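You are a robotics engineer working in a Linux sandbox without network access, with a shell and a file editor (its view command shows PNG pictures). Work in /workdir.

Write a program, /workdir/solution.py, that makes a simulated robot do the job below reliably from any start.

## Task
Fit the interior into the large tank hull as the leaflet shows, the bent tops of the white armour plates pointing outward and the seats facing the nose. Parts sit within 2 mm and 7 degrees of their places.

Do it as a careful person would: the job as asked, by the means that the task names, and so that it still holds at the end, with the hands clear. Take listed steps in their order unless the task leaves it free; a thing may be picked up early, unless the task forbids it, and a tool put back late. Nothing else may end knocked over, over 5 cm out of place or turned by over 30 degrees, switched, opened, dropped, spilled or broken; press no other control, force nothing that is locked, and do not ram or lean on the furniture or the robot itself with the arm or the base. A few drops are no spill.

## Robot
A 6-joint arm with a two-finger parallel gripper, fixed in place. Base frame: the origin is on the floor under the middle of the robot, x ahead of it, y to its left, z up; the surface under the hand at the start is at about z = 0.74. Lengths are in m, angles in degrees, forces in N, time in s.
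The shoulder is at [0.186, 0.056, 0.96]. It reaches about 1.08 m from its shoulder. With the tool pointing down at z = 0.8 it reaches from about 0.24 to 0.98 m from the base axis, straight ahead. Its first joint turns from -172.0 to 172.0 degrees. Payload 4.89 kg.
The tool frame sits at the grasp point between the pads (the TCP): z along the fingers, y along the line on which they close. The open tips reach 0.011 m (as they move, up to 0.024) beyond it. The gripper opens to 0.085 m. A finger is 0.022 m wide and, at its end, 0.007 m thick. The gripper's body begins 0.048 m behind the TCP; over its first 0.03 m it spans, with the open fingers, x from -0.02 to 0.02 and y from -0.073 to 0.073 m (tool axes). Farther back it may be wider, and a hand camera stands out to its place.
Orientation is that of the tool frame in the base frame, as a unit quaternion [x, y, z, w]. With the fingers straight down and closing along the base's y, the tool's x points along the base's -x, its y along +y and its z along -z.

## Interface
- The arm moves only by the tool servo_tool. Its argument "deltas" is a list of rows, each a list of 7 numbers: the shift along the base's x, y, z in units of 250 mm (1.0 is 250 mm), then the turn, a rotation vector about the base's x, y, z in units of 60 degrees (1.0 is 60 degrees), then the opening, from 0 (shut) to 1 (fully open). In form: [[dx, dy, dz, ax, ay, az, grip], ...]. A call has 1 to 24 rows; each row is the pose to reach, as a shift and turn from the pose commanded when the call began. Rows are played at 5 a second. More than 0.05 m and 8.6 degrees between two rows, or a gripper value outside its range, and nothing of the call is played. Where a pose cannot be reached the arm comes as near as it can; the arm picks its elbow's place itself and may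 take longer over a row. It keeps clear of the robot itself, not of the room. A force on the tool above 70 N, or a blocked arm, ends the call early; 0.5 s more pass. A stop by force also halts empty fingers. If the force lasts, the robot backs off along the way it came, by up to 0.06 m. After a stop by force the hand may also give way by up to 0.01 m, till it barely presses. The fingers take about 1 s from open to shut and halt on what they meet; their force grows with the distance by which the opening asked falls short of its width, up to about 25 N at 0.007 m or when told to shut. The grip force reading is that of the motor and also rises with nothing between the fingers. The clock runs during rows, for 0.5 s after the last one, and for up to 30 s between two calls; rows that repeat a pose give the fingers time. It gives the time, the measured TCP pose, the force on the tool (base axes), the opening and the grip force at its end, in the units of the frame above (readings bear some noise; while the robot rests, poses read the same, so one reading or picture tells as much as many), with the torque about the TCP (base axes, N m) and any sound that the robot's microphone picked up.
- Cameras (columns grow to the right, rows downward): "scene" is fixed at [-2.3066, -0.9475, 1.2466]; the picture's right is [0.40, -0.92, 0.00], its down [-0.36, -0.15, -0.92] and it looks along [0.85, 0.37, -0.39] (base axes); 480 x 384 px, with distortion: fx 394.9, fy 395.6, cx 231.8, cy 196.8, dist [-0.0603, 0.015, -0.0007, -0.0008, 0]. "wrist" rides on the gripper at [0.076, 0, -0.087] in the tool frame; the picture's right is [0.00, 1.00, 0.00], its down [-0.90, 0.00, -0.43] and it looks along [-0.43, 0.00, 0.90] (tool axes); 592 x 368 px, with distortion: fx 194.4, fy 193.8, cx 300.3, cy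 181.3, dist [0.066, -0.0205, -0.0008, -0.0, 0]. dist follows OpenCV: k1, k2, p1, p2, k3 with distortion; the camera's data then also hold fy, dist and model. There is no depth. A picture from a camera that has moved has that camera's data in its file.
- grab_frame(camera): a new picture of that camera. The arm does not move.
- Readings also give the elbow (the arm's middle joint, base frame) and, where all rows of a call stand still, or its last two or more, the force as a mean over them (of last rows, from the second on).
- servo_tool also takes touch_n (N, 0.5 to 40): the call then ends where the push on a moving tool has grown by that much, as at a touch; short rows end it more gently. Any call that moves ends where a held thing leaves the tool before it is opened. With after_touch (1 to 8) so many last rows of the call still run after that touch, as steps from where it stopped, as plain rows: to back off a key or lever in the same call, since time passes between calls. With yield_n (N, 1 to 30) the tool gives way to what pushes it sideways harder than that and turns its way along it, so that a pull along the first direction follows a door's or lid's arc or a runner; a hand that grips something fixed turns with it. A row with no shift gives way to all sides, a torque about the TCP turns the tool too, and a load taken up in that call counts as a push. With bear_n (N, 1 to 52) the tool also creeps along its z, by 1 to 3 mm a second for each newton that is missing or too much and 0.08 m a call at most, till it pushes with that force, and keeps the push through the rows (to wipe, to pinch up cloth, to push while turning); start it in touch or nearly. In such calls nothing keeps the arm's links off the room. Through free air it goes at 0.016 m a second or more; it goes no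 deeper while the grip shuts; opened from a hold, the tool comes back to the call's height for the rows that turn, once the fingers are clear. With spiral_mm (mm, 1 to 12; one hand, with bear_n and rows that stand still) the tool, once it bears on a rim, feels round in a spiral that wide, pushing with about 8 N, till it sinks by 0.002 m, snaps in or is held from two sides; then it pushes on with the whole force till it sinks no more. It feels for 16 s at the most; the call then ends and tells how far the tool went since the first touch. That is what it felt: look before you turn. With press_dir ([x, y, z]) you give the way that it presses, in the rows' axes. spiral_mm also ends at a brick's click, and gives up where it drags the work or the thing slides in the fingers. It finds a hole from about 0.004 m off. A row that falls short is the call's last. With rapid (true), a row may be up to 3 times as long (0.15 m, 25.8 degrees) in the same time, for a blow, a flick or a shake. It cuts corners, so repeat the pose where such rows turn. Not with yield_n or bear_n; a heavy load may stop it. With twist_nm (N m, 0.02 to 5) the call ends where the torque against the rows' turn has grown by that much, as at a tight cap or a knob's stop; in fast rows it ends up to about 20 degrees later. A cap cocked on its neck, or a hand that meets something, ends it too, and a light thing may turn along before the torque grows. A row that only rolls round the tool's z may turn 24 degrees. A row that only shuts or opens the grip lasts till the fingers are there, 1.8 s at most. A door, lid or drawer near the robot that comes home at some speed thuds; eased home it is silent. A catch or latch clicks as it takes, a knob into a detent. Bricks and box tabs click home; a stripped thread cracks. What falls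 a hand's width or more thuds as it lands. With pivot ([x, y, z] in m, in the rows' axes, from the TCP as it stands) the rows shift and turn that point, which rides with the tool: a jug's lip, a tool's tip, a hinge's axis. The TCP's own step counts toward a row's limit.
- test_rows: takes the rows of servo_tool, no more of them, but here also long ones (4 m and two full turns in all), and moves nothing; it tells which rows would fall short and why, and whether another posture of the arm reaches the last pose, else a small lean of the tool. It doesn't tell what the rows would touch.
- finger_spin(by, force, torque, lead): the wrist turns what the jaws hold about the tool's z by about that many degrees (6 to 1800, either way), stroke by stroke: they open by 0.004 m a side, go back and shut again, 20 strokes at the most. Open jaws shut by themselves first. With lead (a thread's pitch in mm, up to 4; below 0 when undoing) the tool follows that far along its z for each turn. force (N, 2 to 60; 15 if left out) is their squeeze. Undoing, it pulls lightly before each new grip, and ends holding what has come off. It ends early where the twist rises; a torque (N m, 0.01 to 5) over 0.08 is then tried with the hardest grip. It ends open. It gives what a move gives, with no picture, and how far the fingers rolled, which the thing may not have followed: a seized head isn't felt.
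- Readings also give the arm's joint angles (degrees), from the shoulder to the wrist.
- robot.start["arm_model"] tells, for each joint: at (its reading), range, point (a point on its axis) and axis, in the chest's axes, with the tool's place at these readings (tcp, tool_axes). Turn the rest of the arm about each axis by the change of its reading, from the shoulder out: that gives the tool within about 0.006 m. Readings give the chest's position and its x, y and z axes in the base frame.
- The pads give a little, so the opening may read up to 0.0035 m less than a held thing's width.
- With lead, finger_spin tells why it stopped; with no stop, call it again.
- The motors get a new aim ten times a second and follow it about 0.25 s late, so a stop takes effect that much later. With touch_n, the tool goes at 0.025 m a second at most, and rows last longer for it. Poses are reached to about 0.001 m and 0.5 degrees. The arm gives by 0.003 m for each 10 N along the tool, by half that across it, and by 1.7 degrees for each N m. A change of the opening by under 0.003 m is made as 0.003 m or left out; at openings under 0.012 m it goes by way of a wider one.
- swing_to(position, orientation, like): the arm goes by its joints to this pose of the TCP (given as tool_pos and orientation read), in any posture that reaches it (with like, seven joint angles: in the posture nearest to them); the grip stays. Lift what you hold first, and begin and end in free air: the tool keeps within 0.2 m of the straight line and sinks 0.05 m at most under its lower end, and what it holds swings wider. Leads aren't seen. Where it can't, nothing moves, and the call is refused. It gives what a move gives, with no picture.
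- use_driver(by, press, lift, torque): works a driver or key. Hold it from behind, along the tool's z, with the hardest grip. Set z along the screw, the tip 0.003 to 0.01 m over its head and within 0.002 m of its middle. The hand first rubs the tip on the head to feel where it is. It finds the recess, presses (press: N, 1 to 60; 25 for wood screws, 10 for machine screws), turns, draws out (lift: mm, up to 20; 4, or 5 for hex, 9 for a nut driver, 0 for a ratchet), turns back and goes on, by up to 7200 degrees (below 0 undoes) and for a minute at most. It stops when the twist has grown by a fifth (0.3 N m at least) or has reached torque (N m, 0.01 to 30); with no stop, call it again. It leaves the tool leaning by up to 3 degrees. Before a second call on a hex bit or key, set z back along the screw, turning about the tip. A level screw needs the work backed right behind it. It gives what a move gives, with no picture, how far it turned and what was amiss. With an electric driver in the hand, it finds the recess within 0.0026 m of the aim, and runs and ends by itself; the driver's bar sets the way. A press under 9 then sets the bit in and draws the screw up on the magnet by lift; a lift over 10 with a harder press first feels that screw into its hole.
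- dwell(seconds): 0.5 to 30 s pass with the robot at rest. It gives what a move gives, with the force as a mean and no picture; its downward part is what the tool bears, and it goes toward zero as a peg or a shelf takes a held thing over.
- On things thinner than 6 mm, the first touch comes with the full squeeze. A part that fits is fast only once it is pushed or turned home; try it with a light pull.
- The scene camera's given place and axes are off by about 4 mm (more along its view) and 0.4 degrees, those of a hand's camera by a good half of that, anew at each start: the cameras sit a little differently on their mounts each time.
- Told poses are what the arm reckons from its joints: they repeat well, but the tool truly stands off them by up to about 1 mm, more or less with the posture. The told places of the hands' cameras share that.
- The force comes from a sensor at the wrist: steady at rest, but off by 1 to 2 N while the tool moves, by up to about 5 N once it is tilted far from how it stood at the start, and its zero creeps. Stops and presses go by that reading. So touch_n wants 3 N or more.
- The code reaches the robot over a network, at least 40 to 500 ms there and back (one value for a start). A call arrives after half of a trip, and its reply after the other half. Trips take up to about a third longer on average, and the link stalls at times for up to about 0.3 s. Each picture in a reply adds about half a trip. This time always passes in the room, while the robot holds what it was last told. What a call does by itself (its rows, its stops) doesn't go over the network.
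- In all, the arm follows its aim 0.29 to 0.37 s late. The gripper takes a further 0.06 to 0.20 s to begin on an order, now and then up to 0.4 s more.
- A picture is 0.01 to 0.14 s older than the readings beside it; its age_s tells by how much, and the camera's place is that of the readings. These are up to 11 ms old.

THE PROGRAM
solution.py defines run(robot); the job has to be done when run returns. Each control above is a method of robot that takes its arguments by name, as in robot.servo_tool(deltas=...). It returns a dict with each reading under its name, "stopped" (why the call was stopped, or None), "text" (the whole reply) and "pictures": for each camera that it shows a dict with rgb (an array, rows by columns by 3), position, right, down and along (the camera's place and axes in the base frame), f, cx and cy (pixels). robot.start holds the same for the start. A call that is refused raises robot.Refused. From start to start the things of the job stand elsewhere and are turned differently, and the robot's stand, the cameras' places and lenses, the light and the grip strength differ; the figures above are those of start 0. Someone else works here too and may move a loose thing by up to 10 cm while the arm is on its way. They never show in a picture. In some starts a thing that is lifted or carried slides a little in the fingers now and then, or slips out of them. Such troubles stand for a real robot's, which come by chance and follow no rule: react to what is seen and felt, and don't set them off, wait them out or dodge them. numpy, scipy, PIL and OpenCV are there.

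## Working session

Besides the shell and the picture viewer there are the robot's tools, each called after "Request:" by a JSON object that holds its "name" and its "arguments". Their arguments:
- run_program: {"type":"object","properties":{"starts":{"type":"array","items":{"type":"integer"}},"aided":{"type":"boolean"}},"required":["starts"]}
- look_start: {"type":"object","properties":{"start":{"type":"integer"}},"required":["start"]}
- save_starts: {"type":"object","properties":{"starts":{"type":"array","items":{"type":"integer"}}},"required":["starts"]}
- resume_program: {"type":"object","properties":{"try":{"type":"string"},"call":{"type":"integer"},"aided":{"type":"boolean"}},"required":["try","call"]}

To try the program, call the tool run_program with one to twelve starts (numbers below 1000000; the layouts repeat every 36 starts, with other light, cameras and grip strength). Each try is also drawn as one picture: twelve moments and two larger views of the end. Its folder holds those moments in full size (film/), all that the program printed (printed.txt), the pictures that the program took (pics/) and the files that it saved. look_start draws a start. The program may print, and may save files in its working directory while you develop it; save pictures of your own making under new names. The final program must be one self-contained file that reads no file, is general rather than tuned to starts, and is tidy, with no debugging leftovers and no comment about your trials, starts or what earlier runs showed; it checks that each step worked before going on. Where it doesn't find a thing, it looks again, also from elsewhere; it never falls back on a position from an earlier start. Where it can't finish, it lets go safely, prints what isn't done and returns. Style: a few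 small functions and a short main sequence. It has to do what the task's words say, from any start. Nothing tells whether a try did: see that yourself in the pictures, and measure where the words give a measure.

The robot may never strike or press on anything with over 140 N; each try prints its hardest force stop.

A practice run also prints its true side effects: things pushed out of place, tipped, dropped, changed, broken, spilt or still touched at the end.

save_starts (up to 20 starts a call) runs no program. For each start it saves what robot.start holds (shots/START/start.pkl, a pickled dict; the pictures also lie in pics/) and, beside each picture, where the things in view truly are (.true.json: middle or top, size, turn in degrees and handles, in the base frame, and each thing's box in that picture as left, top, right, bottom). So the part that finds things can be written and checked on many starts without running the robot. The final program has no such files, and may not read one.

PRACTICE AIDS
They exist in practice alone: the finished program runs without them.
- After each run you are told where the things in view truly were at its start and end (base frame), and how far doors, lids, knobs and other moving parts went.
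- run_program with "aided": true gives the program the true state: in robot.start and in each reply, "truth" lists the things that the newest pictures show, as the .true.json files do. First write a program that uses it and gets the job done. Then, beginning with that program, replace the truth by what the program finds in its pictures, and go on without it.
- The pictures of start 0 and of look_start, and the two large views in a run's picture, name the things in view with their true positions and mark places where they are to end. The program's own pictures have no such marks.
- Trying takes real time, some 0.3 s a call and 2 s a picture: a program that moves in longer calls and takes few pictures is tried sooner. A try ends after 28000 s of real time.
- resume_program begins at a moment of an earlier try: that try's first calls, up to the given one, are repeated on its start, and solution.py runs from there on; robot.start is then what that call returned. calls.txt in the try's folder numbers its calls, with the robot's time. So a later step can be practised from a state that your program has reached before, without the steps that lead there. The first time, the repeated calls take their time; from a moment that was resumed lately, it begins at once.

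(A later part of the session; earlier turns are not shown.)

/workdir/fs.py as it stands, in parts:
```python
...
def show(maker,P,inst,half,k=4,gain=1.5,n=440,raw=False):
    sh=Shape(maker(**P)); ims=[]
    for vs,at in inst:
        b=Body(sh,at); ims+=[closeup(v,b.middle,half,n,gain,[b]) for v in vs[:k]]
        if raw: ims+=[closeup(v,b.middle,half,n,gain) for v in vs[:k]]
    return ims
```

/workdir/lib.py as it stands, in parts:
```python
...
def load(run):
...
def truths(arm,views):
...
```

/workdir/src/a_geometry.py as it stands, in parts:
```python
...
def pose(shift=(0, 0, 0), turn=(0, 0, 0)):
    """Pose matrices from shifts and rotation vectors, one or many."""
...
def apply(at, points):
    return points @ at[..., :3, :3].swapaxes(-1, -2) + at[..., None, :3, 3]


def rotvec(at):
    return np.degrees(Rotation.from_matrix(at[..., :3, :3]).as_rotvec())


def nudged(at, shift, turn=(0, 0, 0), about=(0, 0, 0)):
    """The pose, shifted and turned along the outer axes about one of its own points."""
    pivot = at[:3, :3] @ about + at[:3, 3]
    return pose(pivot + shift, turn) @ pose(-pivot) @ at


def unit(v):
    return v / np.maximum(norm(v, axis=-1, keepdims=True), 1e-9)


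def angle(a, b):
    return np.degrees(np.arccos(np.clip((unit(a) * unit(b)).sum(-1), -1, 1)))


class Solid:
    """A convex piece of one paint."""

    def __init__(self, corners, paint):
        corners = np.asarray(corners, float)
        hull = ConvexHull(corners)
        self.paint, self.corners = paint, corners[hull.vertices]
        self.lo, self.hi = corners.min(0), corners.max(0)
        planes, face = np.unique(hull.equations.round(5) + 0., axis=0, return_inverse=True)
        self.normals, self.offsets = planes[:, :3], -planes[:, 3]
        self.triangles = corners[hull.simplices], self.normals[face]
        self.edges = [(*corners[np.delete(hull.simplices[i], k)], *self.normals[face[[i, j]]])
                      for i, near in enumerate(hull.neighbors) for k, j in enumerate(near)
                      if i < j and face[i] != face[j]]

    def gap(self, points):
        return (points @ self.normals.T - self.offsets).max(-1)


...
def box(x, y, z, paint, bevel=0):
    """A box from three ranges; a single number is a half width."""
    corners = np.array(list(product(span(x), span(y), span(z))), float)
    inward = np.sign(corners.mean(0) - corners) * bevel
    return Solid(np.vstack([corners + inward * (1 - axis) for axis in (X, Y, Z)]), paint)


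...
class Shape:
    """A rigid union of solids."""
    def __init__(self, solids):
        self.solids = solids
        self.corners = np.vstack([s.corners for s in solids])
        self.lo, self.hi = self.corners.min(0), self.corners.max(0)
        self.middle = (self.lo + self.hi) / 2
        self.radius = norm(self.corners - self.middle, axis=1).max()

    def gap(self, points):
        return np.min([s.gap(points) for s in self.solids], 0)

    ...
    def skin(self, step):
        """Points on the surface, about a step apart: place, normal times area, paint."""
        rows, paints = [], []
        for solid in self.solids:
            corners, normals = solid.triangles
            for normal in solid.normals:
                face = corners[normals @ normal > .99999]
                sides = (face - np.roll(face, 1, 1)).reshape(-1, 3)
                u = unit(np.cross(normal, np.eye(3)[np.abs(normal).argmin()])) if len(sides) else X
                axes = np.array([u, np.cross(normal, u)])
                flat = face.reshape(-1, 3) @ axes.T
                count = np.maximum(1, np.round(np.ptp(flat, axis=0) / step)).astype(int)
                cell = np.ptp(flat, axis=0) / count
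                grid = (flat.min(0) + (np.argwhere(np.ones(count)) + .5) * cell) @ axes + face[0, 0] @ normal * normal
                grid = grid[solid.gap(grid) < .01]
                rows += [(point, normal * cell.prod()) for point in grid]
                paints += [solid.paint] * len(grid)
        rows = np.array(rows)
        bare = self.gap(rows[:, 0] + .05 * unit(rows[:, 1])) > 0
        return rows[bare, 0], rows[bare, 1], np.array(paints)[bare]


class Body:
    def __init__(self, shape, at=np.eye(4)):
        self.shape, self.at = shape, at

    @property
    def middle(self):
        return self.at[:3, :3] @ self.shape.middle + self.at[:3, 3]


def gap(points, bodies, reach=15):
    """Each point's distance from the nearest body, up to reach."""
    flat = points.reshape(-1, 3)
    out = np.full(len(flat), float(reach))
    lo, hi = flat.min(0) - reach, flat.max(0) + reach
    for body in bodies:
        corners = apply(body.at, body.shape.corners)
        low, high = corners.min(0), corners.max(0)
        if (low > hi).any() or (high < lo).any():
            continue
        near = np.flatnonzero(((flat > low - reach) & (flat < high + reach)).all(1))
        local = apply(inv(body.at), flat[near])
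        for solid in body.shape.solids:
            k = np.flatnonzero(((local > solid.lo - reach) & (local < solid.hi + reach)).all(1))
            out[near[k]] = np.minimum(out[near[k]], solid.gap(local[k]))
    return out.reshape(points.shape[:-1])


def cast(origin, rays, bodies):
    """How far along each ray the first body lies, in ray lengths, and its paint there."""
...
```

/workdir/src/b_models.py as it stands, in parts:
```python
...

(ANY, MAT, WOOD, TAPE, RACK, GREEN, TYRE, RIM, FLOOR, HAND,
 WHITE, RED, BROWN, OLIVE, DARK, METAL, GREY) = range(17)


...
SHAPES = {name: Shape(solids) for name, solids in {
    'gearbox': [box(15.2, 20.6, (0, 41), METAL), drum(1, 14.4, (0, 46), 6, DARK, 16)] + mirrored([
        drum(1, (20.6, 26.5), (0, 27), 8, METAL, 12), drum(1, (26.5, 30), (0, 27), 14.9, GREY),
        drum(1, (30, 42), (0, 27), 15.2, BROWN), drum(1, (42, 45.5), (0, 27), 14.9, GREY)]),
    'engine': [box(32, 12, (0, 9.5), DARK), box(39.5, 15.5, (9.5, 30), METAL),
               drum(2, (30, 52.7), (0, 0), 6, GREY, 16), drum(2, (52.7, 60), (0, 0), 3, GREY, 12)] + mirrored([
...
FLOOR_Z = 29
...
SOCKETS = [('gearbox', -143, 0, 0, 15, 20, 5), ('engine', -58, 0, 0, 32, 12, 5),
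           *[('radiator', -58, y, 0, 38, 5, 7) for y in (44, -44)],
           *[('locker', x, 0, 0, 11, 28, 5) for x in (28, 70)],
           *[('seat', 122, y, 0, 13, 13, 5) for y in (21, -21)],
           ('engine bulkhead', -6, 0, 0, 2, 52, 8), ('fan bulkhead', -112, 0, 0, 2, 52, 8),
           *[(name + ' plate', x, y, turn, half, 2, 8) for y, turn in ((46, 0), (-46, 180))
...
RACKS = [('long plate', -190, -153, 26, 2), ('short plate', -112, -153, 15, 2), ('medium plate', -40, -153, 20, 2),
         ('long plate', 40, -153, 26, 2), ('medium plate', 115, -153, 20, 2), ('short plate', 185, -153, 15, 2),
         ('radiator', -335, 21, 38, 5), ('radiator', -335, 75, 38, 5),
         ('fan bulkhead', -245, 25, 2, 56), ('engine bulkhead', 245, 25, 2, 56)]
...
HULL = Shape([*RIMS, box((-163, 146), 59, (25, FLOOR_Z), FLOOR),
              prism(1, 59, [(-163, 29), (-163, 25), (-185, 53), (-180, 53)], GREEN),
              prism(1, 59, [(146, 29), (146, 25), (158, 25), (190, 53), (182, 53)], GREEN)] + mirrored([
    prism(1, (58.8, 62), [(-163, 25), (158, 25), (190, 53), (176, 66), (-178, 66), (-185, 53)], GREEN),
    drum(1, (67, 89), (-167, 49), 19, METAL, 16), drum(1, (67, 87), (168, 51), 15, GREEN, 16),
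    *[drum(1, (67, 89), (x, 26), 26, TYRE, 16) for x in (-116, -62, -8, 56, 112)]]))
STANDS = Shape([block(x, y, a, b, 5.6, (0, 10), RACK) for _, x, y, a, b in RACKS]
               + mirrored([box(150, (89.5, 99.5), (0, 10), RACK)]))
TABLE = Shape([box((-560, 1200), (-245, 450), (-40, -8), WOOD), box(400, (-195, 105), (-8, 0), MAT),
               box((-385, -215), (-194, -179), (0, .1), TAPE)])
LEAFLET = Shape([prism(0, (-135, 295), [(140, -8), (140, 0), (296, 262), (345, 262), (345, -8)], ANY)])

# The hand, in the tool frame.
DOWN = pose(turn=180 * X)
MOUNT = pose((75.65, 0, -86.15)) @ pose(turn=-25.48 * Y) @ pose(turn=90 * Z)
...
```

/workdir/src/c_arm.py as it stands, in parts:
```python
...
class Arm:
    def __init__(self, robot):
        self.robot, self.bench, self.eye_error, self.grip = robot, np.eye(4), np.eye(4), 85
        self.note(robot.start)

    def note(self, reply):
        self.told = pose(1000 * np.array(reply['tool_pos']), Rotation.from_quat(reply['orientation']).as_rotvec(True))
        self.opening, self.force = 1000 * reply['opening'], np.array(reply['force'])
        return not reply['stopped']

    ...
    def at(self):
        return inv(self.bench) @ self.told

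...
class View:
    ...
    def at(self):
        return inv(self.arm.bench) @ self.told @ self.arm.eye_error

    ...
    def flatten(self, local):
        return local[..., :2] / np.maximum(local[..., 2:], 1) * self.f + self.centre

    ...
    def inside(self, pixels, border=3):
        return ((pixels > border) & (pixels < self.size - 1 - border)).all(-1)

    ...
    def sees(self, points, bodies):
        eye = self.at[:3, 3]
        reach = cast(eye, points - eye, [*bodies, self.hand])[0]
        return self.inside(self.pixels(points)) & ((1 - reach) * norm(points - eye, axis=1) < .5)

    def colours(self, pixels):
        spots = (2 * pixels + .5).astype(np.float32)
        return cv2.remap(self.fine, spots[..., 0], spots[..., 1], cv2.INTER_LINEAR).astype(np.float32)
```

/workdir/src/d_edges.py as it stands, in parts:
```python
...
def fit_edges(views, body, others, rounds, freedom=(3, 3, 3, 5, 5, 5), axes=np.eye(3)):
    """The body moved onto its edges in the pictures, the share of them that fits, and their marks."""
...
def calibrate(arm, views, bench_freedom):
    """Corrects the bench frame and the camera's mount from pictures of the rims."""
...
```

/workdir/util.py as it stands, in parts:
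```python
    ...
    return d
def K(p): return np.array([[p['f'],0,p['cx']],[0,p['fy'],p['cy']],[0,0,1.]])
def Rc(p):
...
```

View /workdir/v/a.png

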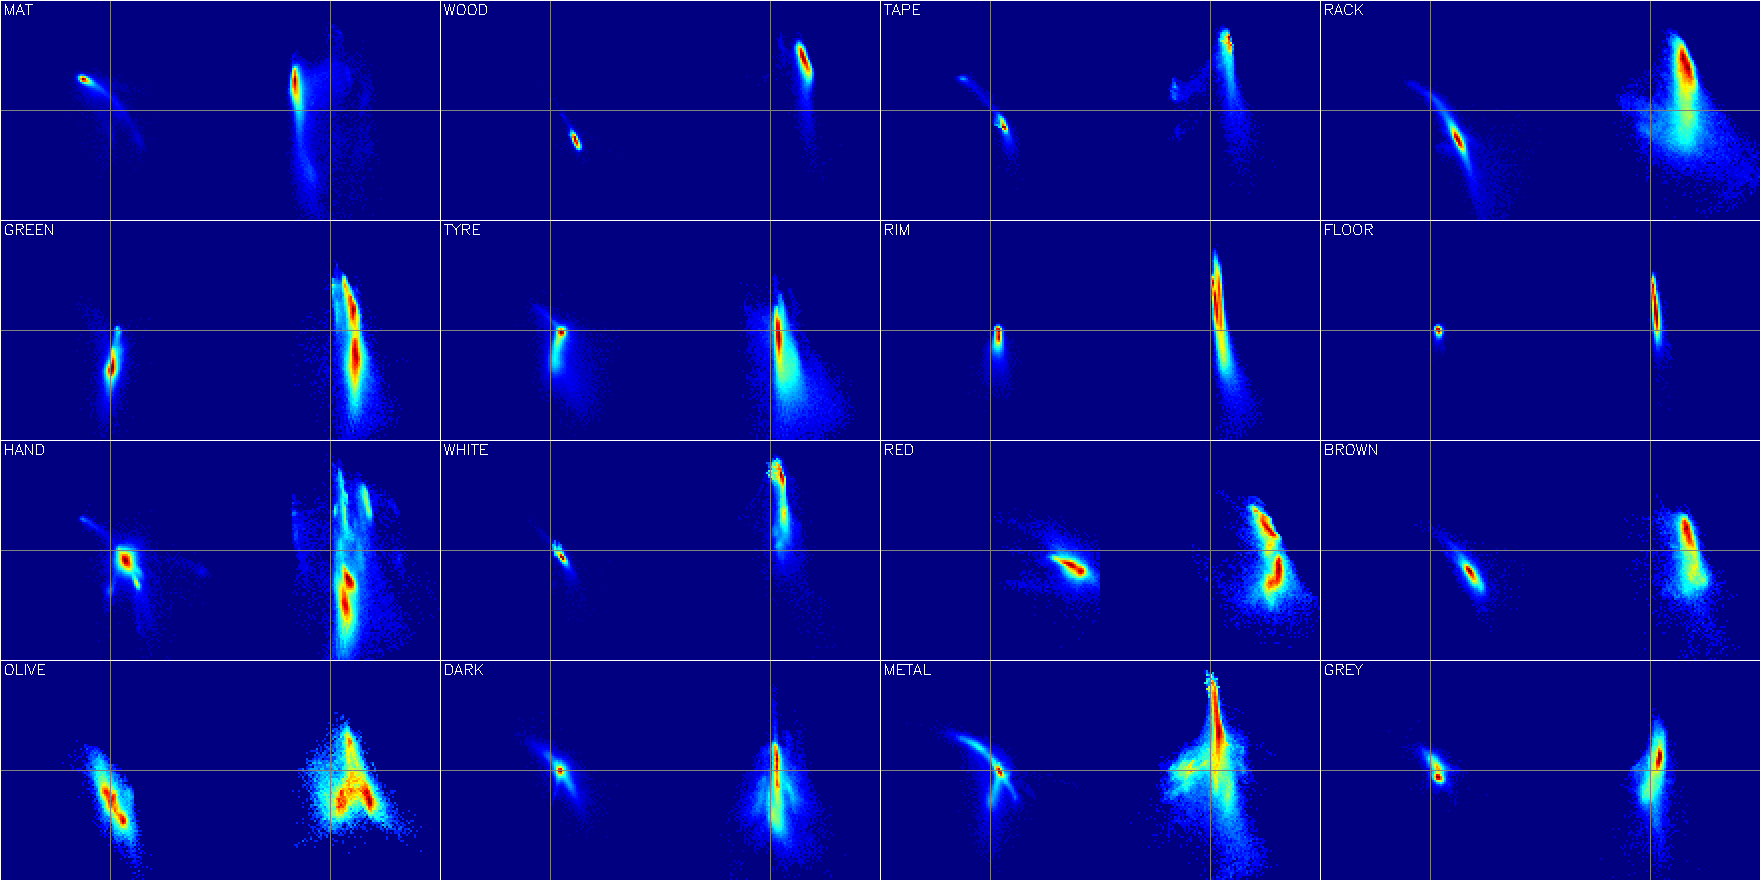

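```bash
cd /workdir && cat > t.py <<'E'
from lib import *
data=pickle.load(open('paints.pkl','rb'))
N='ANY MAT WOOD TAPE RACK GREEN TYRE RIM FLOOR HAND WHITE RED BROWN OLIVE DARK METAL GREY'.split()
A=np.array([[1/3,1/3,1/3],[.5,0,-.5],[-.5,1,-.5]])
def feat(c): return 100*np.log(c+12.)@A.T
ref={}
for s in range(12):
    m=[np.median(feat(np.vstack([r[q] for t,k,r in data if t==s])),0) for q in (1,2)]; ref[s]=(m[0]+m[1])/2; print(s,ref[s],m[1]-m[0])
for q in range(1,17):
    F=np.vstack([feat(row[q])-ref[s] for s,k,row in data])[::5]; mu=np.median(F,0); sd=F.std(0)
    for _ in range(30):
        w=(4+3)/(4+(((F-mu)/sd)**2).sum(1)); mu=w@F/w.sum(); sd=np.sqrt(w@(F-mu)**2/len(F))
    print(N[q],mu.round(0),sd.round(1),np.percentile(F[:,0],(2,98)))
E
python3 t.py
```

```text
0 [488.27   1.74   6.5 ] [37.94 53.78  4.7 ]
1 [481.81   1.18   4.71] [40.4  54.31  4.79]
2 [484.98  -2.23   7.78] [41.44 53.86  4.6 ]
3 [496.53   0.45   4.31] [41.43 52.79  4.52]
4 [481.28  -4.64   5.98] [41.85 54.01  4.92]
5 [480.24  -7.26   5.81] [38.35 54.1   4.37]
6 [483.81  -3.51   3.26] [42.97 53.82  4.45]
7 [488.04  -4.15   6.04] [44.65 53.35  4.53]
8 [478.89   0.17   7.94] [39.71 53.95  5.2 ]
9 [479.12  -1.6    3.31] [44.91 53.77  4.94]
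10 [485.54  -2.46   6.97] [39.91 54.21  4.7 ]
11 [483.43  -1.68   5.22] [40.27 53.42  4.88]
MAT [-20. -27.  -2.] [18.7  2.4  1. ] [-151.67    8.7 ]
WOOD [21. 27.  2.] [12.8  2.1  1. ] [-20.36  43.33]
TAPE [39. 15.  1.] [17.8  1.9  0.9] [-63.66  60.34]
RACK [-9. 28.  1.] [34.7  4.   1.7] [-121.78   38.55]
GREEN [-76.  18.  16.] [41.   2.5  3.5] [-163.01    5.77]
TYRE [-77.   7.  -2.] [27.6  2.9  4. ] [-176.93  -33.91]
RIM [-21.   6.  -2.] [30.8  2.1  2.3] [-129.4    34.17]
FLOOR [-23.   4.  -4.] [15.   0.8  0.9] [-62.55   7.94]
HAND [-118.   12.   -3.] [38.2  3.9  2.5] [-190.64   35.43]
WHITE [43.  9. -2.] [30.1  2.3  0.8] [-53.41  75.99]
RED [-69.  48. -32.] [38.5  4.8  2.3] [-138.89   -0.21]
BROWN [-48.  30.  -9.] [29.2  3.9  1.4] [-123.92   -4.94]
OLIVE [-83.  17.  14.] [26.2  9.1  3.9] [-127.81   -0.43]
DARK [-74.   6.  -5.] [33.8  3.   1.6] [-151.55  -20.96]
METAL [-16.   5.  -3.] [43.   6.8  2.9] [-142.67   71.77]
GREY [-48.   6.  -2.] [24.   3.   2.4] [-130.43   -3.64]
```

```bash
cd /workdir && python3 - <<'E'
s=open('src/b_models.py').read()
s=s.replace("""(ANY, MAT, WOOD, TAPE, RACK, GREEN, TYRE, RIM, FLOOR, HAND,
 WHITE, RED, BROWN, OLIVE, DARK, METAL, GREY) = range(17)
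""","""ANY, WHITE, RED, BROWN, OLIVE, DARK, METAL, GREY, MAT, WOOD, TAPE, RACK, GREEN, TYRE, RIM, FLOOR, SIDE, HAND = range(18)

# Lightness, warmth and greenness of each paint against the mean of mat and table, then their spreads.
PAINTS = {WHITE: (35, 9, -2, 40, 3, 1.3), RED: (-69, 48, -32, 40, 6, 4), BROWN: (-48, 30, -9, 32, 5, 2.2),
          OLIVE: (-80, 17, 14, 32, 9, 4.5), DARK: (-74, 6, -5, 36, 4.5, 2.5), METAL: (-16, 4, -3, 55, 14, 5),
          GREY: (-48, 6, -2, 30, 4, 3), MAT: (-35, -26, -2, 45, 4, 1.8), WOOD: (10, 27, 2, 28, 3, 1.6),
          TAPE: (35, 15, 1, 25, 2.5, 1.3), RACK: (-25, 27, 1, 50, 5, 2.5), GREEN: (-76, 18, 16, 45, 4, 4),
          TYRE: (-80, 9, 1, 40, 5, 7), RIM: (-25, 6, -2, 35, 2.5, 2.5), FLOOR: (-30, 4, -4, 25, 2, 1.5)}
""")
s=s.replace("TABLE = Shape([box((-560, 1200), (-245, 450), (-40, -8), WOOD), box(400, (-195, 105), (-8, 0), MAT),\n               box((-385, -215), (-194, -179), (0, .1), TAPE)])",
"TABLE = Shape([box((-560, 440), (-245, 450), (-40, -8), WOOD), box((440, 900), (-245, 450), (-40, -8), SIDE),\n               box(400, (-195, 105), (-8, -.5), RACK), box(399.5, (-194.5, 104.5), (-.5, 0), MAT),\n               box((-385, -215), (-194, -179), (0, .1), TAPE)])")
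s=s.replace("\n# The hand, in","FIXTURES = [Body(shape) for shape in (HULL, STANDS, TABLE, LEAFLET)]\n\n# The hand, in")
open('src/b_models.py','w').write(s)

s=open('src/a_geometry.py').read()
s=s.replace('''        return rows[bare, 0], rows[bare, 1], np.array(paints)[bare]

''','''        return rows[bare, 0], rows[bare, 1], np.array(paints)[bare]

    @lru_cache(None)
    def exposure(self, step):
        """Which points of the skin can be seen from each of the BEARINGS."""
        points = self.skin(step)[0]
        eyes = self.middle + 300 * BEARINGS
        return np.array([(1 - cast(eye, points - eye, [Body(self)])[0]) * 300 < .3 for eye in eyes])

    @lru_cache(None)
    def rests(self):
        """The turns in which it lies still on a flat top."""
        faces, sides = ConvexHull(self.corners - self.middle).equations, []
        for down in (-Z, X, -X, Y, -Y, Z):
            for _ in range(6):
                down = faces[(faces[:, :3] @ down / -faces[:, 3]).argmax(), :3]
            if all(angle(down, side) > 15 for side in sides):
                sides.append(down)
        return np.array([pose(turn=unit(np.cross(down + 1e-6 * Y, -Z)) * angle(down, -Z)) for down in sides])

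''')
s=s.replace('''class Solid:''','''def sphere(count):
    height, turn = np.linspace(-1, 1, 2 * count + 1)[1::2], 2.39996 * np.arange(count)
    return np.c_[np.sqrt(1 - height ** 2) * np.array([np.cos(turn), np.sin(turn)]), height[None]].T if 0 else \\
        np.array([np.sqrt(1 - height ** 2) * np.cos(turn), np.sqrt(1 - height ** 2) * np.sin(turn), height]).T


BEARINGS = sphere(200)


class Solid:''').replace('''    return np.c_[np.sqrt(1 - height ** 2) * np.array([np.cos(turn), np.sin(turn)]), height[None]].T if 0 else \\
        np.array(''','''    return np.array(''')
open('src/a_geometry.py','w').write(s)

s=open('src/c_arm.py').read()
s=s.replace("        self.note(robot.start)\n","        self.cast_of_light = np.zeros(3)\n        self.note(robot.start)\n")
open('src/c_arm.py','w').write(s)
E
cat > src/e_find.py <<'E'


# ---------------------------------------------------------------- finding the parts by their paints

DICE = np.random.default_rng(0)


def tints(colours):
    return 100 * np.log(colours + 12) @ np.float32([[1 / 3, .5, -.5], [1 / 3, 0, 1], [1 / 3, -.5, -.5]])


def balance_white(arm, views):
    """Takes the light's colour from the mat and the table."""
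    spots = DICE.uniform((-400, -240, 0), (400, 135, 0), (1500, 3))
    spots[:, 2] = ground(spots)
    seen = [(tints(view.colours(view.pixels(spots[None])))[0], view.sees(spots, FIXTURES)) for view in views]
    arm.cast_of_light = np.mean([np.median(np.vstack([tint[k & (spots[:, 2] == z)] for tint, k in seen]), 0)
                                 for z in (0, -8)], 0)


def ground(points):
    """The height of table, mat or hull floor under the points."""
    x, y, z = np.moveaxis(points, -1, 0)
    height = np.where((np.abs(x) < 400) & (np.abs(y + 45) < 150), 0., -8.)
    return np.where((np.abs(x + 8) < 160) & (np.abs(y) < 60) & (z > 15), FLOOR_Z, height)


class Evidence:
    """For a window of one picture: how much better each paint explains a pixel than the known bodies do."""

    def __init__(self, view, bodies, centre=None, half=80, cell=1.2):
        self.at, self.f, self.size = view.at, view.f / 2, view.size // 2
        if centre is not None:
            sight = centre - self.at[:3, 3]
            self.at = nudged(self.at, 0, unit(np.cross(self.at[:3, 2], sight)) * angle(self.at[:3, 2], sight))
            self.f, self.size = norm(sight) / cell, np.full(2, int(2 * half / cell))
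        grid = np.stack(np.meshgrid(*map(np.arange, self.size)), -1)
        rays = np.dstack([(grid - self.size / 2 + .5) / self.f, np.ones(grid.shape[:2])]) @ self.at[:3, :3].T
        pixels = view.flatten(1000 * rays @ view.at[:3, :3])
        depth, paint = cast(self.at[:3, 3], rays.reshape(-1, 3), [*bodies, view.hand])
        paint, tint = paint.reshape(grid.shape[:2]), tints(view.colours(pixels)) - view.arm.cast_of_light
        fit = {p: -np.log(np.prod(c[3:])) - 3.5 * np.log1p((((tint - c[:3]) / c[3:]) ** 2).sum(-1) / 4)
               for p, c in PAINTS.items()}
        fit[ANY] = fit[HAND] = np.max(list(fit.values()), 0)
        fit[SIDE] = np.max([fit[WOOD], fit[FLOOR]], 0)
        near = {p: cv2.dilate(np.uint8(paint == p), np.ones((3, 3))) > 0 for p in np.unique(paint)}
        known = np.max([np.where(mask, fit[p], -99) for p, mask in near.items()], 0)
        border = np.sum(list(near.values()), 0) > 1
        self.gain = np.float32([np.clip((fit[p] - known) / 3, -1, np.where(border, .2, 1)) for p in range(GREY + 1)])
        self.gain[ANY], self.gain[METAL] = 0, np.maximum(self.gain[METAL], -.25)
        hidden = near.get(HAND, False) | ~view.inside(pixels, 6)
        hidden[[0, -1]] = hidden[:, [0, -1]] = True
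        self.depth = np.where(hidden, 0, depth.reshape(paint.shape)).astype(np.float32).ravel()

    def lookup(self, local):
        """For points in the window's frame (coordinates first): their pixels' numbers, and whether they show."""
        scale = self.f / np.maximum(local[2], 1)
        column, row = (np.clip(local[k] * scale + self.size[k] / 2, 0, self.size[k] - 1).astype(np.int32) for k in (0, 1))
        index = row * self.size[0] + column
        return index, local[2] < self.depth[index] + 3 * (self.depth[index] > 0)

    def support(self, shape, poses):
        """For each pose: the area that speaks for it, less that against it, and the area seen."""
        step = round(shape.radius ** .5 * .8)
        points, area, paint = shape.skin(step)
        local = np.float32(inv(self.at) @ poses)
        eye = -np.einsum('nji,nj->ni', local[:, :3, :3], local[:, :3, 3]) - shape.middle
        weight = np.float32(np.maximum(unit(eye) @ area.T, 0)) * shape.exposure(step)[(eye @ BEARINGS.T).argmax(1)]
        index, shows = self.lookup(local[:, :3].swapaxes(0, 1) @ np.float32([*points.T, np.ones(len(points))]))
        weight *= shows
        return np.array([(weight * self.gain.ravel()[index + paint * self.depth.size]).sum(1), weight.sum(1)])


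def views_of(point, views, bodies, count=5):
    clear = [view for view in views if view.sees(point + 12 * BEARINGS[100::20], bodies).mean() > .5]
    return sorted(clear, key=lambda view: norm(view.at[:3, 3] - point))[:count]


def grounded(shape, poses, sink=False):
    """The poses lifted out of the ground, and how far they hover over it."""
    points = apply(poses, shape.skin(8)[0])
    hover = (points[..., 2] - ground(points)).min(1)
    poses[:, 2, 3] -= hover if sink else np.minimum(hover, 0)
    return poses, np.maximum(hover, 0) * (not sink)


def climb(shape, poses, evidence, rounds):
    """Keeps the best poses and shakes them, ever more gently, toward where the paints fit."""
    def merit(trials):
        trials, hover = grounded(shape, trials)
        support = np.mean([e.support(shape, trials)[0] for e in evidence], 0)
        return support - np.abs(support) * np.minimum(hover, 15) / 100

    score = merit(poses)
    for keep, tries, size in rounds:
        order, middles = np.argsort(-score)[:600], apply(poses, shape.middle[None])[:, 0]
        kept = []
        while len(order) and len(kept) < keep:
            kept.append(order[0])
            alike = np.einsum('nij,ij->n', poses[order, :3, :3], poses[order[0], :3, :3]) > 2.85
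            order = order[~alike | (norm(middles[order] - middles[order[0]], axis=1) > 10)]
        shake = DICE.normal(size=(2, len(kept), tries, 3)) * size * DICE.uniform(.3, 1, (len(kept), tries, 1))
        shake[:, :, 0] = 0
        pivots = middles[kept, None]
        trials = pose(pivots + shake[0] * (1, 1, .5), shake[1] * (1.5, 1.5, 2)) @ pose(-pivots) @ poses[kept, None]
        scores = merit(trials.reshape(-1, 4, 4)).reshape(len(kept), tries)
        poses, score = trials[np.arange(len(kept)), scores.argmax(1)], scores.max(1)
    return poses[np.argsort(-score)]


class Sighting(Body):
    """A part fitted to its edges, with how well paints and edges bear it out."""

    def __init__(self, name, at, views, evidence, others, rounds=((2.5, 0), (1.5, 0), (1, 0)), **limits):
        body, self.edges, _ = fit_edges(views, Body(SHAPES[name], at), others, rounds, **limits)
        super().__init__(body.shape, body.at)
        support, self.seen = np.mean([e.support(self.shape, self.at[None]) for e in evidence], 0)[:, 0]
        self.name, self.paints = name, support / max(self.seen, 50)
        self.merit = support * (.2 + self.edges) ** 2
        self.sound = self.paints > .25 and self.edges > .45


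def search(names, centre, views, others):
    """The likeliest of the named parts about the centre, or None."""
    views = views_of(centre, views, others)
    evidence, found = [Evidence(view, others, centre) for view in views], []
    for name in names if views else ():
        shape = SHAPES[name]
        rests, count = shape.rests(), 2500
        poses = (pose(centre + DICE.normal(size=(count, 3)) * shape.radius / 3.5, np.outer(DICE.uniform(0, 360, count), Z))
                 @ rests[DICE.integers(len(rests), size=count)] @ pose(-shape.middle))
        poses = climb(shape, grounded(shape, poses, sink=True)[0], evidence, [(60, 16, 7), (40, 16, 5), (30, 16, 4)])
        found.append((np.mean([e.support(shape, poses[:1])[0] for e in evidence]), name, poses))
    sightings = []
    for support, name, poses in found:
        if support > max(50, .6 * max(f[0] for f in found)):
            poses = climb(SHAPES[name], poses, evidence, [(20, 24, 4), (12, 30, 3), (8, 40, 2), (6, 40, 1.2)])
            sightings += [Sighting(name, at, views, evidence, others) for at in poses]
    return max(sightings, key=lambda s: s.merit, default=None)


def blots(views, bodies, lo, hi):
    """Points between two corners that show an unexplained paint from all sides, and how strongly."""
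    grid = np.stack(np.meshgrid(np.arange(lo[0], hi[0], 5.), np.arange(lo[1], hi[1], 5.), (0, 12, 26, 42, 60)), -1)
    total, count = np.zeros(grid.shape[:3] + (DARK + 1,)), np.zeros(grid.shape[:3] + (1,))
    for view in views:
        evidence = Evidence(view, bodies)
        local = apply(inv(evidence.at), grid)
        index, shows = evidence.lookup(np.moveaxis(local, -1, 0))
        weight = (shows * (250 / np.maximum(norm(local, axis=-1), 150)) ** 2)[..., None]
        total, count = total + weight * evidence.gain[:DARK + 1].reshape(DARK + 1, -1).T[index], count + weight
    strength = cv2.GaussianBlur(np.maximum(total / (count + .3), 0).reshape(*grid.shape[:2], -1), (0, 0), 1.2)
    strength = strength.reshape(-1, DARK + 1)
    strong = strength.sum(1) > .25
    return grid.reshape(-1, 3)[strong], strength[strong]


def find_parts(names, views, known, lo=(-500, -250), hi=(520, 200)):
    """Looks for the named parts in the racks, then wherever the pictures show something unexplained."""
    names, found = list(names), []
    for name, x, y, *_ in RACKS:
        others, centre = FIXTURES + known + found, np.array([x, y, 30.])
        near = views_of(centre, views, others) if name in names else []
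        if near:
            evidence = [Evidence(view, others, centre) for view in near]
            poses = pose((x, y, 0), [0 * Z, 180 * Z])
            poses = climb(SHAPES[name], poses, evidence, [(2, 40, 2), (2, 40, 1)])
            best = max((Sighting(name, at, near, evidence, others) for at in poses), key=lambda s: s.merit)
            if best.sound and norm(best.at[:3, 3] - (x, y, 0)) < 4:
                found.append(best)
                names.remove(name)
    points, strength = blots(views, FIXTURES + known + found, lo, hi)
    for _ in range(3 * len(names) + 3):
        wanted = np.isin(np.arange(DARK + 1), [solid.paint for name in names for solid in SHAPES[name].solids])
        if not len(points) or (strength @ wanted).max() < .25:
            break
        centre = points[(strength @ wanted).argmax()]
        close = norm(points - centre, axis=1) < 22
        paint = (strength[close].sum(0) * wanted).argmax()
        best = search([n for n in dict.fromkeys(names) if any(solid.paint == paint for solid in SHAPES[n].solids)],
                      centre, views, FIXTURES + known + found)
        if best and best.sound:
            found.append(best)
            names.remove(best.name)
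            close = (gap(points, [best]) < 12) | (norm(points - centre, axis=1) < 8)
        points, strength = points[~close], strength[~close]
    return found
E
cat > tf.py <<'E'
from lib import *
ALL=[s[0] for s in SOCKETS]+['air cleaner']
def test(run,verbose=False):
    arm,views,log,extra=load(run); T=truths(arm,views); views=views[-10:]
    t=time.time(); balance_white(arm,views); F=find_parts(ALL,views,[]); t=time.time()-t
    bad=0; used=set(); worst=[0,0,1,1]
    for f in F:
        c=[(norm(f.middle-x[1]),i) for i,x in enumerate(T) if x[0]==f.name]; d,i=min(c) if c else (99,0); x=T[i]
        tilt=float(angle(f.at[:3,2],Z)); ok=d<2.5 and abs(min(tilt,180-tilt)-min(x[3],180-x[3]))<5
        if d<15: used.add(i)
        if ok: worst=[max(worst[0],d),max(worst[1],abs(tilt-x[3])),min(worst[2],f.paints),min(worst[3],f.edges)]
        if verbose or not ok: print('   ',f.name,f.middle.round(),'d %.1f tilt %.0f/%.0f paints %.2f edges %.2f'%(d,tilt,x[3],f.paints,f.edges),'' if ok else 'BAD')
    for i,x in enumerate(T):
        if i not in used: print('    MISSED',x[0],x[1].round(),x[3])
    print(run,len(F),'%.0fs'%t,np.round(worst,2),flush=True)
    pickle.dump([(f.name,f.at) for f in F],open('runs/%s/found.pkl'%run,'wb'))
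    return arm,views,F,T
if __name__=='__main__':
    for r in sys.argv[1:]: test(r if '_' in r else '008_start'+r,len(sys.argv)==2)
E
python3 -c "
from lib import *
for n,s in SHAPES.items(): print(n,len(s.skin(round(s.radius**.5*.8))[0]),[r[2,:3].round(2).tolist() for r in s.rests()])
"; python3 tf.py 0
```

```text
gearbox 591 [[-0.0, 0.0, 1.0], [-1.0, -0.0, 0.0], [1.0, -0.0, 0.0], [-0.0, -1.0, 0.0], [-0.0, 1.0, 0.0], [-0.64, -0.0, -0.76]]
engine 984 [[-0.0, 0.0, 1.0], [-1.0, -0.0, 0.0], [1.0, -0.0, 0.0], [-0.0, -0.96, 0.29], [-0.0, 0.96, 0.29], [-0.0, -0.0, -1.0]]
air cleaner 337 [[-0.0, 0.0, 1.0], [-0.99, 0.1, 0.1], [0.99, 0.1, 0.1], [0.1, -0.99, 0.1], [0.1, 0.99, 0.1], [-0.0, -0.0, -1.0]]
radiator 445 [[-0.0, 0.0, 1.0], [-1.0, -0.0, 0.0], [1.0, -0.0, 0.0], [-0.0, -1.0, 0.0], [-0.0, 1.0, 0.0], [-0.0, -0.0, -1.0]]
locker 228 [[-0.0, 0.0, 1.0], [-1.0, -0.0, 0.0], [1.0, -0.0, 0.0], [-0.0, -1.0, 0.0], [-0.0, 1.0, 0.0], [-0.0, -0.0, -1.0]]
seat 400 [[-0.0, 0.0, 1.0], [-0.8, -0.0, -0.6], [1.0, -0.0, 0.0], [-0.0, -1.0, -0.01], [-0.0, 1.0, -0.01]]
fan bulkhead 398 [[-0.0, 0.0, 1.0], [-1.0, -0.0, 0.0], [1.0, -0.0, 0.0], [-0.0, -1.0, 0.0], [-0.0, 1.0, 0.0], [-0.0, -0.0, -1.0]]
engine bulkhead 398 [[-0.0, 0.0, 1.0], [-1.0, -0.0, 0.0], [1.0, -0.0, 0.0], [-0.0, -1.0, 0.0], [-0.0, 1.0, 0.0], [-0.0, -0.0, -1.0]]
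long plate 370 [[-0.0, -0.98, 0.19], [-1.0, -0.0, 0.0], [1.0, -0.0, 0.0], [-0.0, 1.0, 0.0], [-0.0, -0.0, -1.0]]
medium plate 302 [[-0.0, -0.98, 0.19], [-1.0, -0.0, 0.0], [1.0, -0.0, 0.0], [-0.0, 1.0, 0.0], [-0.0, -0.0, -1.0]]
short plate 234 [[-0.0, -0.98, 0.19], [-1.0, -0.0, 0.0], [1.0, -0.0, 0.0], [-0.0, 1.0, 0.0], [-0.0, -0.0, -1.0]]Traceback (most recent call last):
  File "/workdir/tf.py", line 19, in <module>
    for r in sys.argv[1:]: test(r if '_' in r else '008_start'+r,len(sys.argv)==2)
                           ~~~~^^^^^^^^^^^^^^^^^^^^^^^^^^^^^^^^^^^^^^^^^^^^^^^^^^^
  File "/workdir/tf.py", line 5, in test
    t=time.time(); balance_white(arm,views); F=find_parts(ALL,views,[]); t=time.time()-t
                                               ~~~~~~~~~~^^^^^^^^^^^^^^
  File "/workdir/src/e_find.py", line 167, in find_parts
    poses = climb(SHAPES[name], poses, evidence, [(2, 40, 2), (2, 40, 1)])
  File "/workdir/src/e_find.py", line 105, in climb
    trials = pose(pivots + shake[0] * (1, 1, .5), shake[1] * (1.5, 1.5, 2)) @ pose(-pivots) @ poses[kept, None]
             ~~~~^^^^^^^^^^^^^^^^^^^^^^^^^^^^^^^^^^^^^^^^^^^^^^^^^^^^^^^^^^
  File "/workdir/src/a_geometry.py", line 28, in pose
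    out[..., :3, :3] = Rotation.from_rotvec(np.radians(turn)).as_matrix()
                       ~~~~~~~~~~~~~~~~~~~~^^^^^^^^^^^^^^^^^^
  File "scipy/spatial/transform/_rotation.pyx", line 1280, in scipy.spatial.transform._rotation.Rotation.from_rotvec
ValueError: Expected `rot_vec` to have shape (3,) or (N, 3), got (2, 40, 3)
```

```bash
cd /workdir && python3 - <<'E'
s=open('src/a_geometry.py').read()
s=s.replace("Rotation.from_rotvec(np.radians(turn)).as_matrix()","Rotation.from_rotvec(np.radians(turn).reshape(-1, 3)).as_matrix().reshape(*turn.shape, 3)")
s=s.replace("self.paint, self.corners = paint, corners[hull.vertices]","self.paint, self.corners, self.volume = paint, corners[hull.vertices], hull.volume")
s=s.replace("        self.radius = norm(self.corners - self.middle, axis=1).max()\n","        self.radius = norm(self.corners - self.middle, axis=1).max()\n        self.centre = np.average([s.corners.mean(0) for s in solids], 0, [s.volume for s in solids])\n")
s=s.replace("ConvexHull(self.corners - self.middle)","ConvexHull(self.corners - self.centre)")
open('src/a_geometry.py','w').write(s)
E
python3 tf.py 0
```

```text
    long plate [-189. -160.   26.] d 0.7 tilt 4/4 paints 0.65 edges 0.72 
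    long plate [  41. -147.   27.] d 1.5 tilt 5/4 paints 0.82 edges 0.79 
    radiator [-335.   21.   27.] d 1.3 tilt 1/0 paints 0.71 edges 0.77 
    radiator [-335.   76.   26.] d 2.1 tilt 1/0 paints 0.68 edges 0.78 
    fan bulkhead [-245.   26.   27.] d 1.5 tilt 1/0 paints 0.78 edges 0.89 
    engine bulkhead [245.  27.  27.] d 1.4 tilt 1/0 paints 0.71 edges 0.65 
    engine [-338.  -89.   29.] d 0.4 tilt 0/0 paints 0.79 edges 0.77 
    seat [-206.   58.   10.] d 505.9 tilt 122/0 paints 0.93 edges 0.45 BAD
    seat [297.   1.  22.] d 1.4 tilt 2/0 paints 0.71 edges 0.68 
    gearbox [-210.   63.   17.] d 305.6 tilt 145/0 paints 0.31 edges 0.46 BAD
    medium plate [ 173. -196.    6.] d 1.7 tilt 89/90 paints 0.90 edges 0.71 
    locker [388. 123.   8.] d 1.1 tilt 11/11 paints 0.83 edges 0.80 
    locker [-395. -183.   17.] d 840.1 tilt 16/11 paints 0.39 edges 0.47 BAD
    medium plate [120. -68.   4.] d 137.8 tilt 84/90 paints 0.65 edges 0.96 BAD
    short plate [-392. -174.   25.] d 176.3 tilt 118/90 paints 0.38 edges 0.47 BAD
    short plate [-222. -127.    6.] d 1.0 tilt 89/90 paints 0.95 edges 0.75 
    air cleaner [ 208. -125.    7.] d 1.8 tilt 1/0 paints 0.97 edges 0.80 
    MISSED gearbox [-394. -180.   25.] 0
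    MISSED seat [450. -96.  13.] 0
    MISSED locker [448.  64.   1.] 0
    MISSED short plate [ 374. -147.    5.] 90
    MISSED medium plate [-206.   59.    2.] 78
008_start0 17 34s [2.13 1.5  0.65 0.65]
```

```bash
cd /workdir && python3 - <<'E'
s=open('src/a_geometry.py').read()
s=s.replace('''def gap(points, bodies, reach=15):
    """Each point's distance from the nearest body, up to reach."""''','''def gap(points, bodies, reach=15, hollow=()):
    """Each point's distance from the nearest body, up to reach; solids of the hollow paints don't count."""''')
s=s.replace("""        for solid in body.shape.solids:
            k = np.flatnonzero(((local >""","""        for solid in (solid for solid in body.shape.solids if solid.paint not in hollow):
            k = np.flatnonzero(((local >""")
open('src/a_geometry.py','w').write(s)
s=open('src/b_models.py').read()
s=s.replace("WHITE: (35, 9, -2, 40, 3, 1.3)","WHITE: (20, 9, -2, 50, 3, 1.3)")
open('src/b_models.py','w').write(s)
s=open('src/e_find.py').read()
s=s.replace("""        self.name, self.paints = name, support / max(self.seen, 50)
        self.merit = support * (.2 + self.edges) ** 2
        self.sound = self.paints > .25 and self.edges > .45
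""","""        sunk = (gap(apply(self.at, self.shape.skin(8)[0]), others, 1, (RACK, RIM)) < -2.5).mean()
        self.name, self.paints = name, support / max(self.seen, self.shape.radius ** 2 / 5)
        self.merit = support * (.2 + self.edges) ** 2 * max(1 - 5 * sunk, 0)
        self.trust = min(self.paints + .1, self.edges) - 3 * sunk
""")
s=s.replace("if best.sound and norm","if best.trust > .45 and norm")
a=s.index("    for _ in range(3 * len(names) + 3):")
s=s[:a]+'''    for enough in (.62, .45):
        untried = np.ones(len(points), bool)
        for _ in range(2 * len(names) + 3):
            untried &= gap(points, found, 13) > 12 if len(points) else False
            wanted = np.isin(np.arange(DARK + 1), [solid.paint for name in names for solid in SHAPES[name].solids])
            if (untried * (strength @ wanted)).max(initial=0) < .25:
                break
            centre = points[(untried * (strength @ wanted)).argmax()]
            close = norm(points - centre, axis=1) < 25
            amounts = strength[close & untried].sum(0) * wanted
            paints = np.flatnonzero(amounts > .3 * amounts.max())
            best = search([n for n in dict.fromkeys(names) if any(s.paint in paints for s in SHAPES[n].solids)],
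                          centre, views, FIXTURES + known + found)
            if best and best.trust > enough:
                found.append(best)
                names.remove(best.name)
                close &= norm(points - centre, axis=1) < 8
            untried &= ~close
    return found
'''
open('src/e_find.py','w').write(s)
s=open('tf.py').read()
s=s.replace("T=truths(arm,views); views=views[-10:]","calibrate(arm,views[-14:],(5,5,1.5,2)); T=truths(arm,views); views=views[-10:]; print(arm.bench[:3,3],rotvec(arm.bench)[2].round(2),end=' ')")
open('tf.py','w').write(s)
E
(python3 tf.py 0 1 2 3 4 5 > o1.txt 2>&1 & python3 tf.py 6 7 8 9 10 11 > o2.txt 2>&1; wait); cat o1.txt o2.txt
```

```text
[ 445.47 -516.4   747.1 ] -135.04     MISSED locker [448.  62.   3.] 0
008_start0 16 49s [1.82 2.55 0.53 0.64]
[ 410.12 -621.77  747.64] -134.98     short plate [ 328. -169.    6.] d 690.8 tilt 90/90 paints 0.95 edges 0.86 BAD
    MISSED locker [452. -88.   2.] 0
008_start1 16 43s [1.27 1.88 0.62 0.71]
[ 445.98 -445.54  747.39] -135.0     medium plate [  36. -188.    1.] d 5.4 tilt 80/90 paints 0.87 edges 0.71 BAD
    MISSED locker [459. -87.   3.] 0
008_start2 16 47s [1.75 1.31 0.56 0.72]
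[ 516.24 -516.42  746.81] -134.99     gearbox [-394. -239.    9.] d 2.2 tilt 102/90 paints 0.40 edges 0.76 BAD
    MISSED locker [459. -21.   3.] 0
008_start3 16 62s [2.17 4.97 0.53 0.67]
[ 515.13 -587.42  747.34] -135.04     short plate [-167.  197.    8.] d 407.8 tilt 86/100 paints 0.88 edges 0.68 BAD
    locker [-155.  138.   13.] d 613.5 tilt 40/0 paints 0.54 edges 0.45 BAD
    MISSED locker [452. -13.   3.] 0
    MISSED short plate [-148. -211.    5.] 100
    MISSED locker [457.  90.   3.] 0
008_start4 16 49s [2.01 0.9  0.56 0.67]
[ 374.71 -658.06  747.14] -135.01     short plate [-235.  166.    6.] d 370.5 tilt 89/90 paints 0.97 edges 0.70 BAD
    MISSED short plate [-340. -189.    7.] 90
008_start5 17 34s [1.8  2.8  0.56 0.64]
[ 480.67 -550.86  746.9 ] -134.97     radiator [-335.   21.   27.] d 2.6 tilt 0/0 paints 0.68 edges 0.70 BAD
    radiator [-335.   75.   26.] d 3.3 tilt 2/0 paints 0.67 edges 0.74 BAD
    medium plate [-166.  198.   18.] d 419.3 tilt 19/94 paints 0.93 edges 0.78 BAD
    MISSED medium plate [  20. -207.    5.] 81
008_start6 17 119s [2.31 4.55 0.45 0.54]
[ 444.76 -586.76  747.63] -135.02     medium plate [-191. -180.    2.] d 15.5 tilt 73/107 paints 0.79 edges 0.74 BAD
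    MISSED medium plate [-192. -194.    7.] 107
008_start7 17 42s [1.54 0.77 0.55 0.64]
[ 409.76 -550.55  746.92] -135.0     radiator [-335.   75.   26.] d 2.8 tilt 1/0 paints 0.75 edges 0.69 BAD
    seat [-182.  212.    8.] d 534.4 tilt 84/0 paints 0.82 edges 0.62 BAD
    MISSED seat [440.  97.  15.] 0
008_start8 17 53s [2.46 1.57 0.7  0.62]
[ 480.58 -551.78  747.55] -135.01 008_start9 17 49s [  1.57 154.67   0.56   0.7 ]
[ 445.87 -515.73  746.99] -135.01 008_start10 17 61s [2.25 4.24 0.47 0.67]
[ 480.66 -552.    746.87] -135.0     MISSED locker [444.  -3.   3.] 0
008_start11 16 45s [2.3  1.03 0.56 0.61]
```

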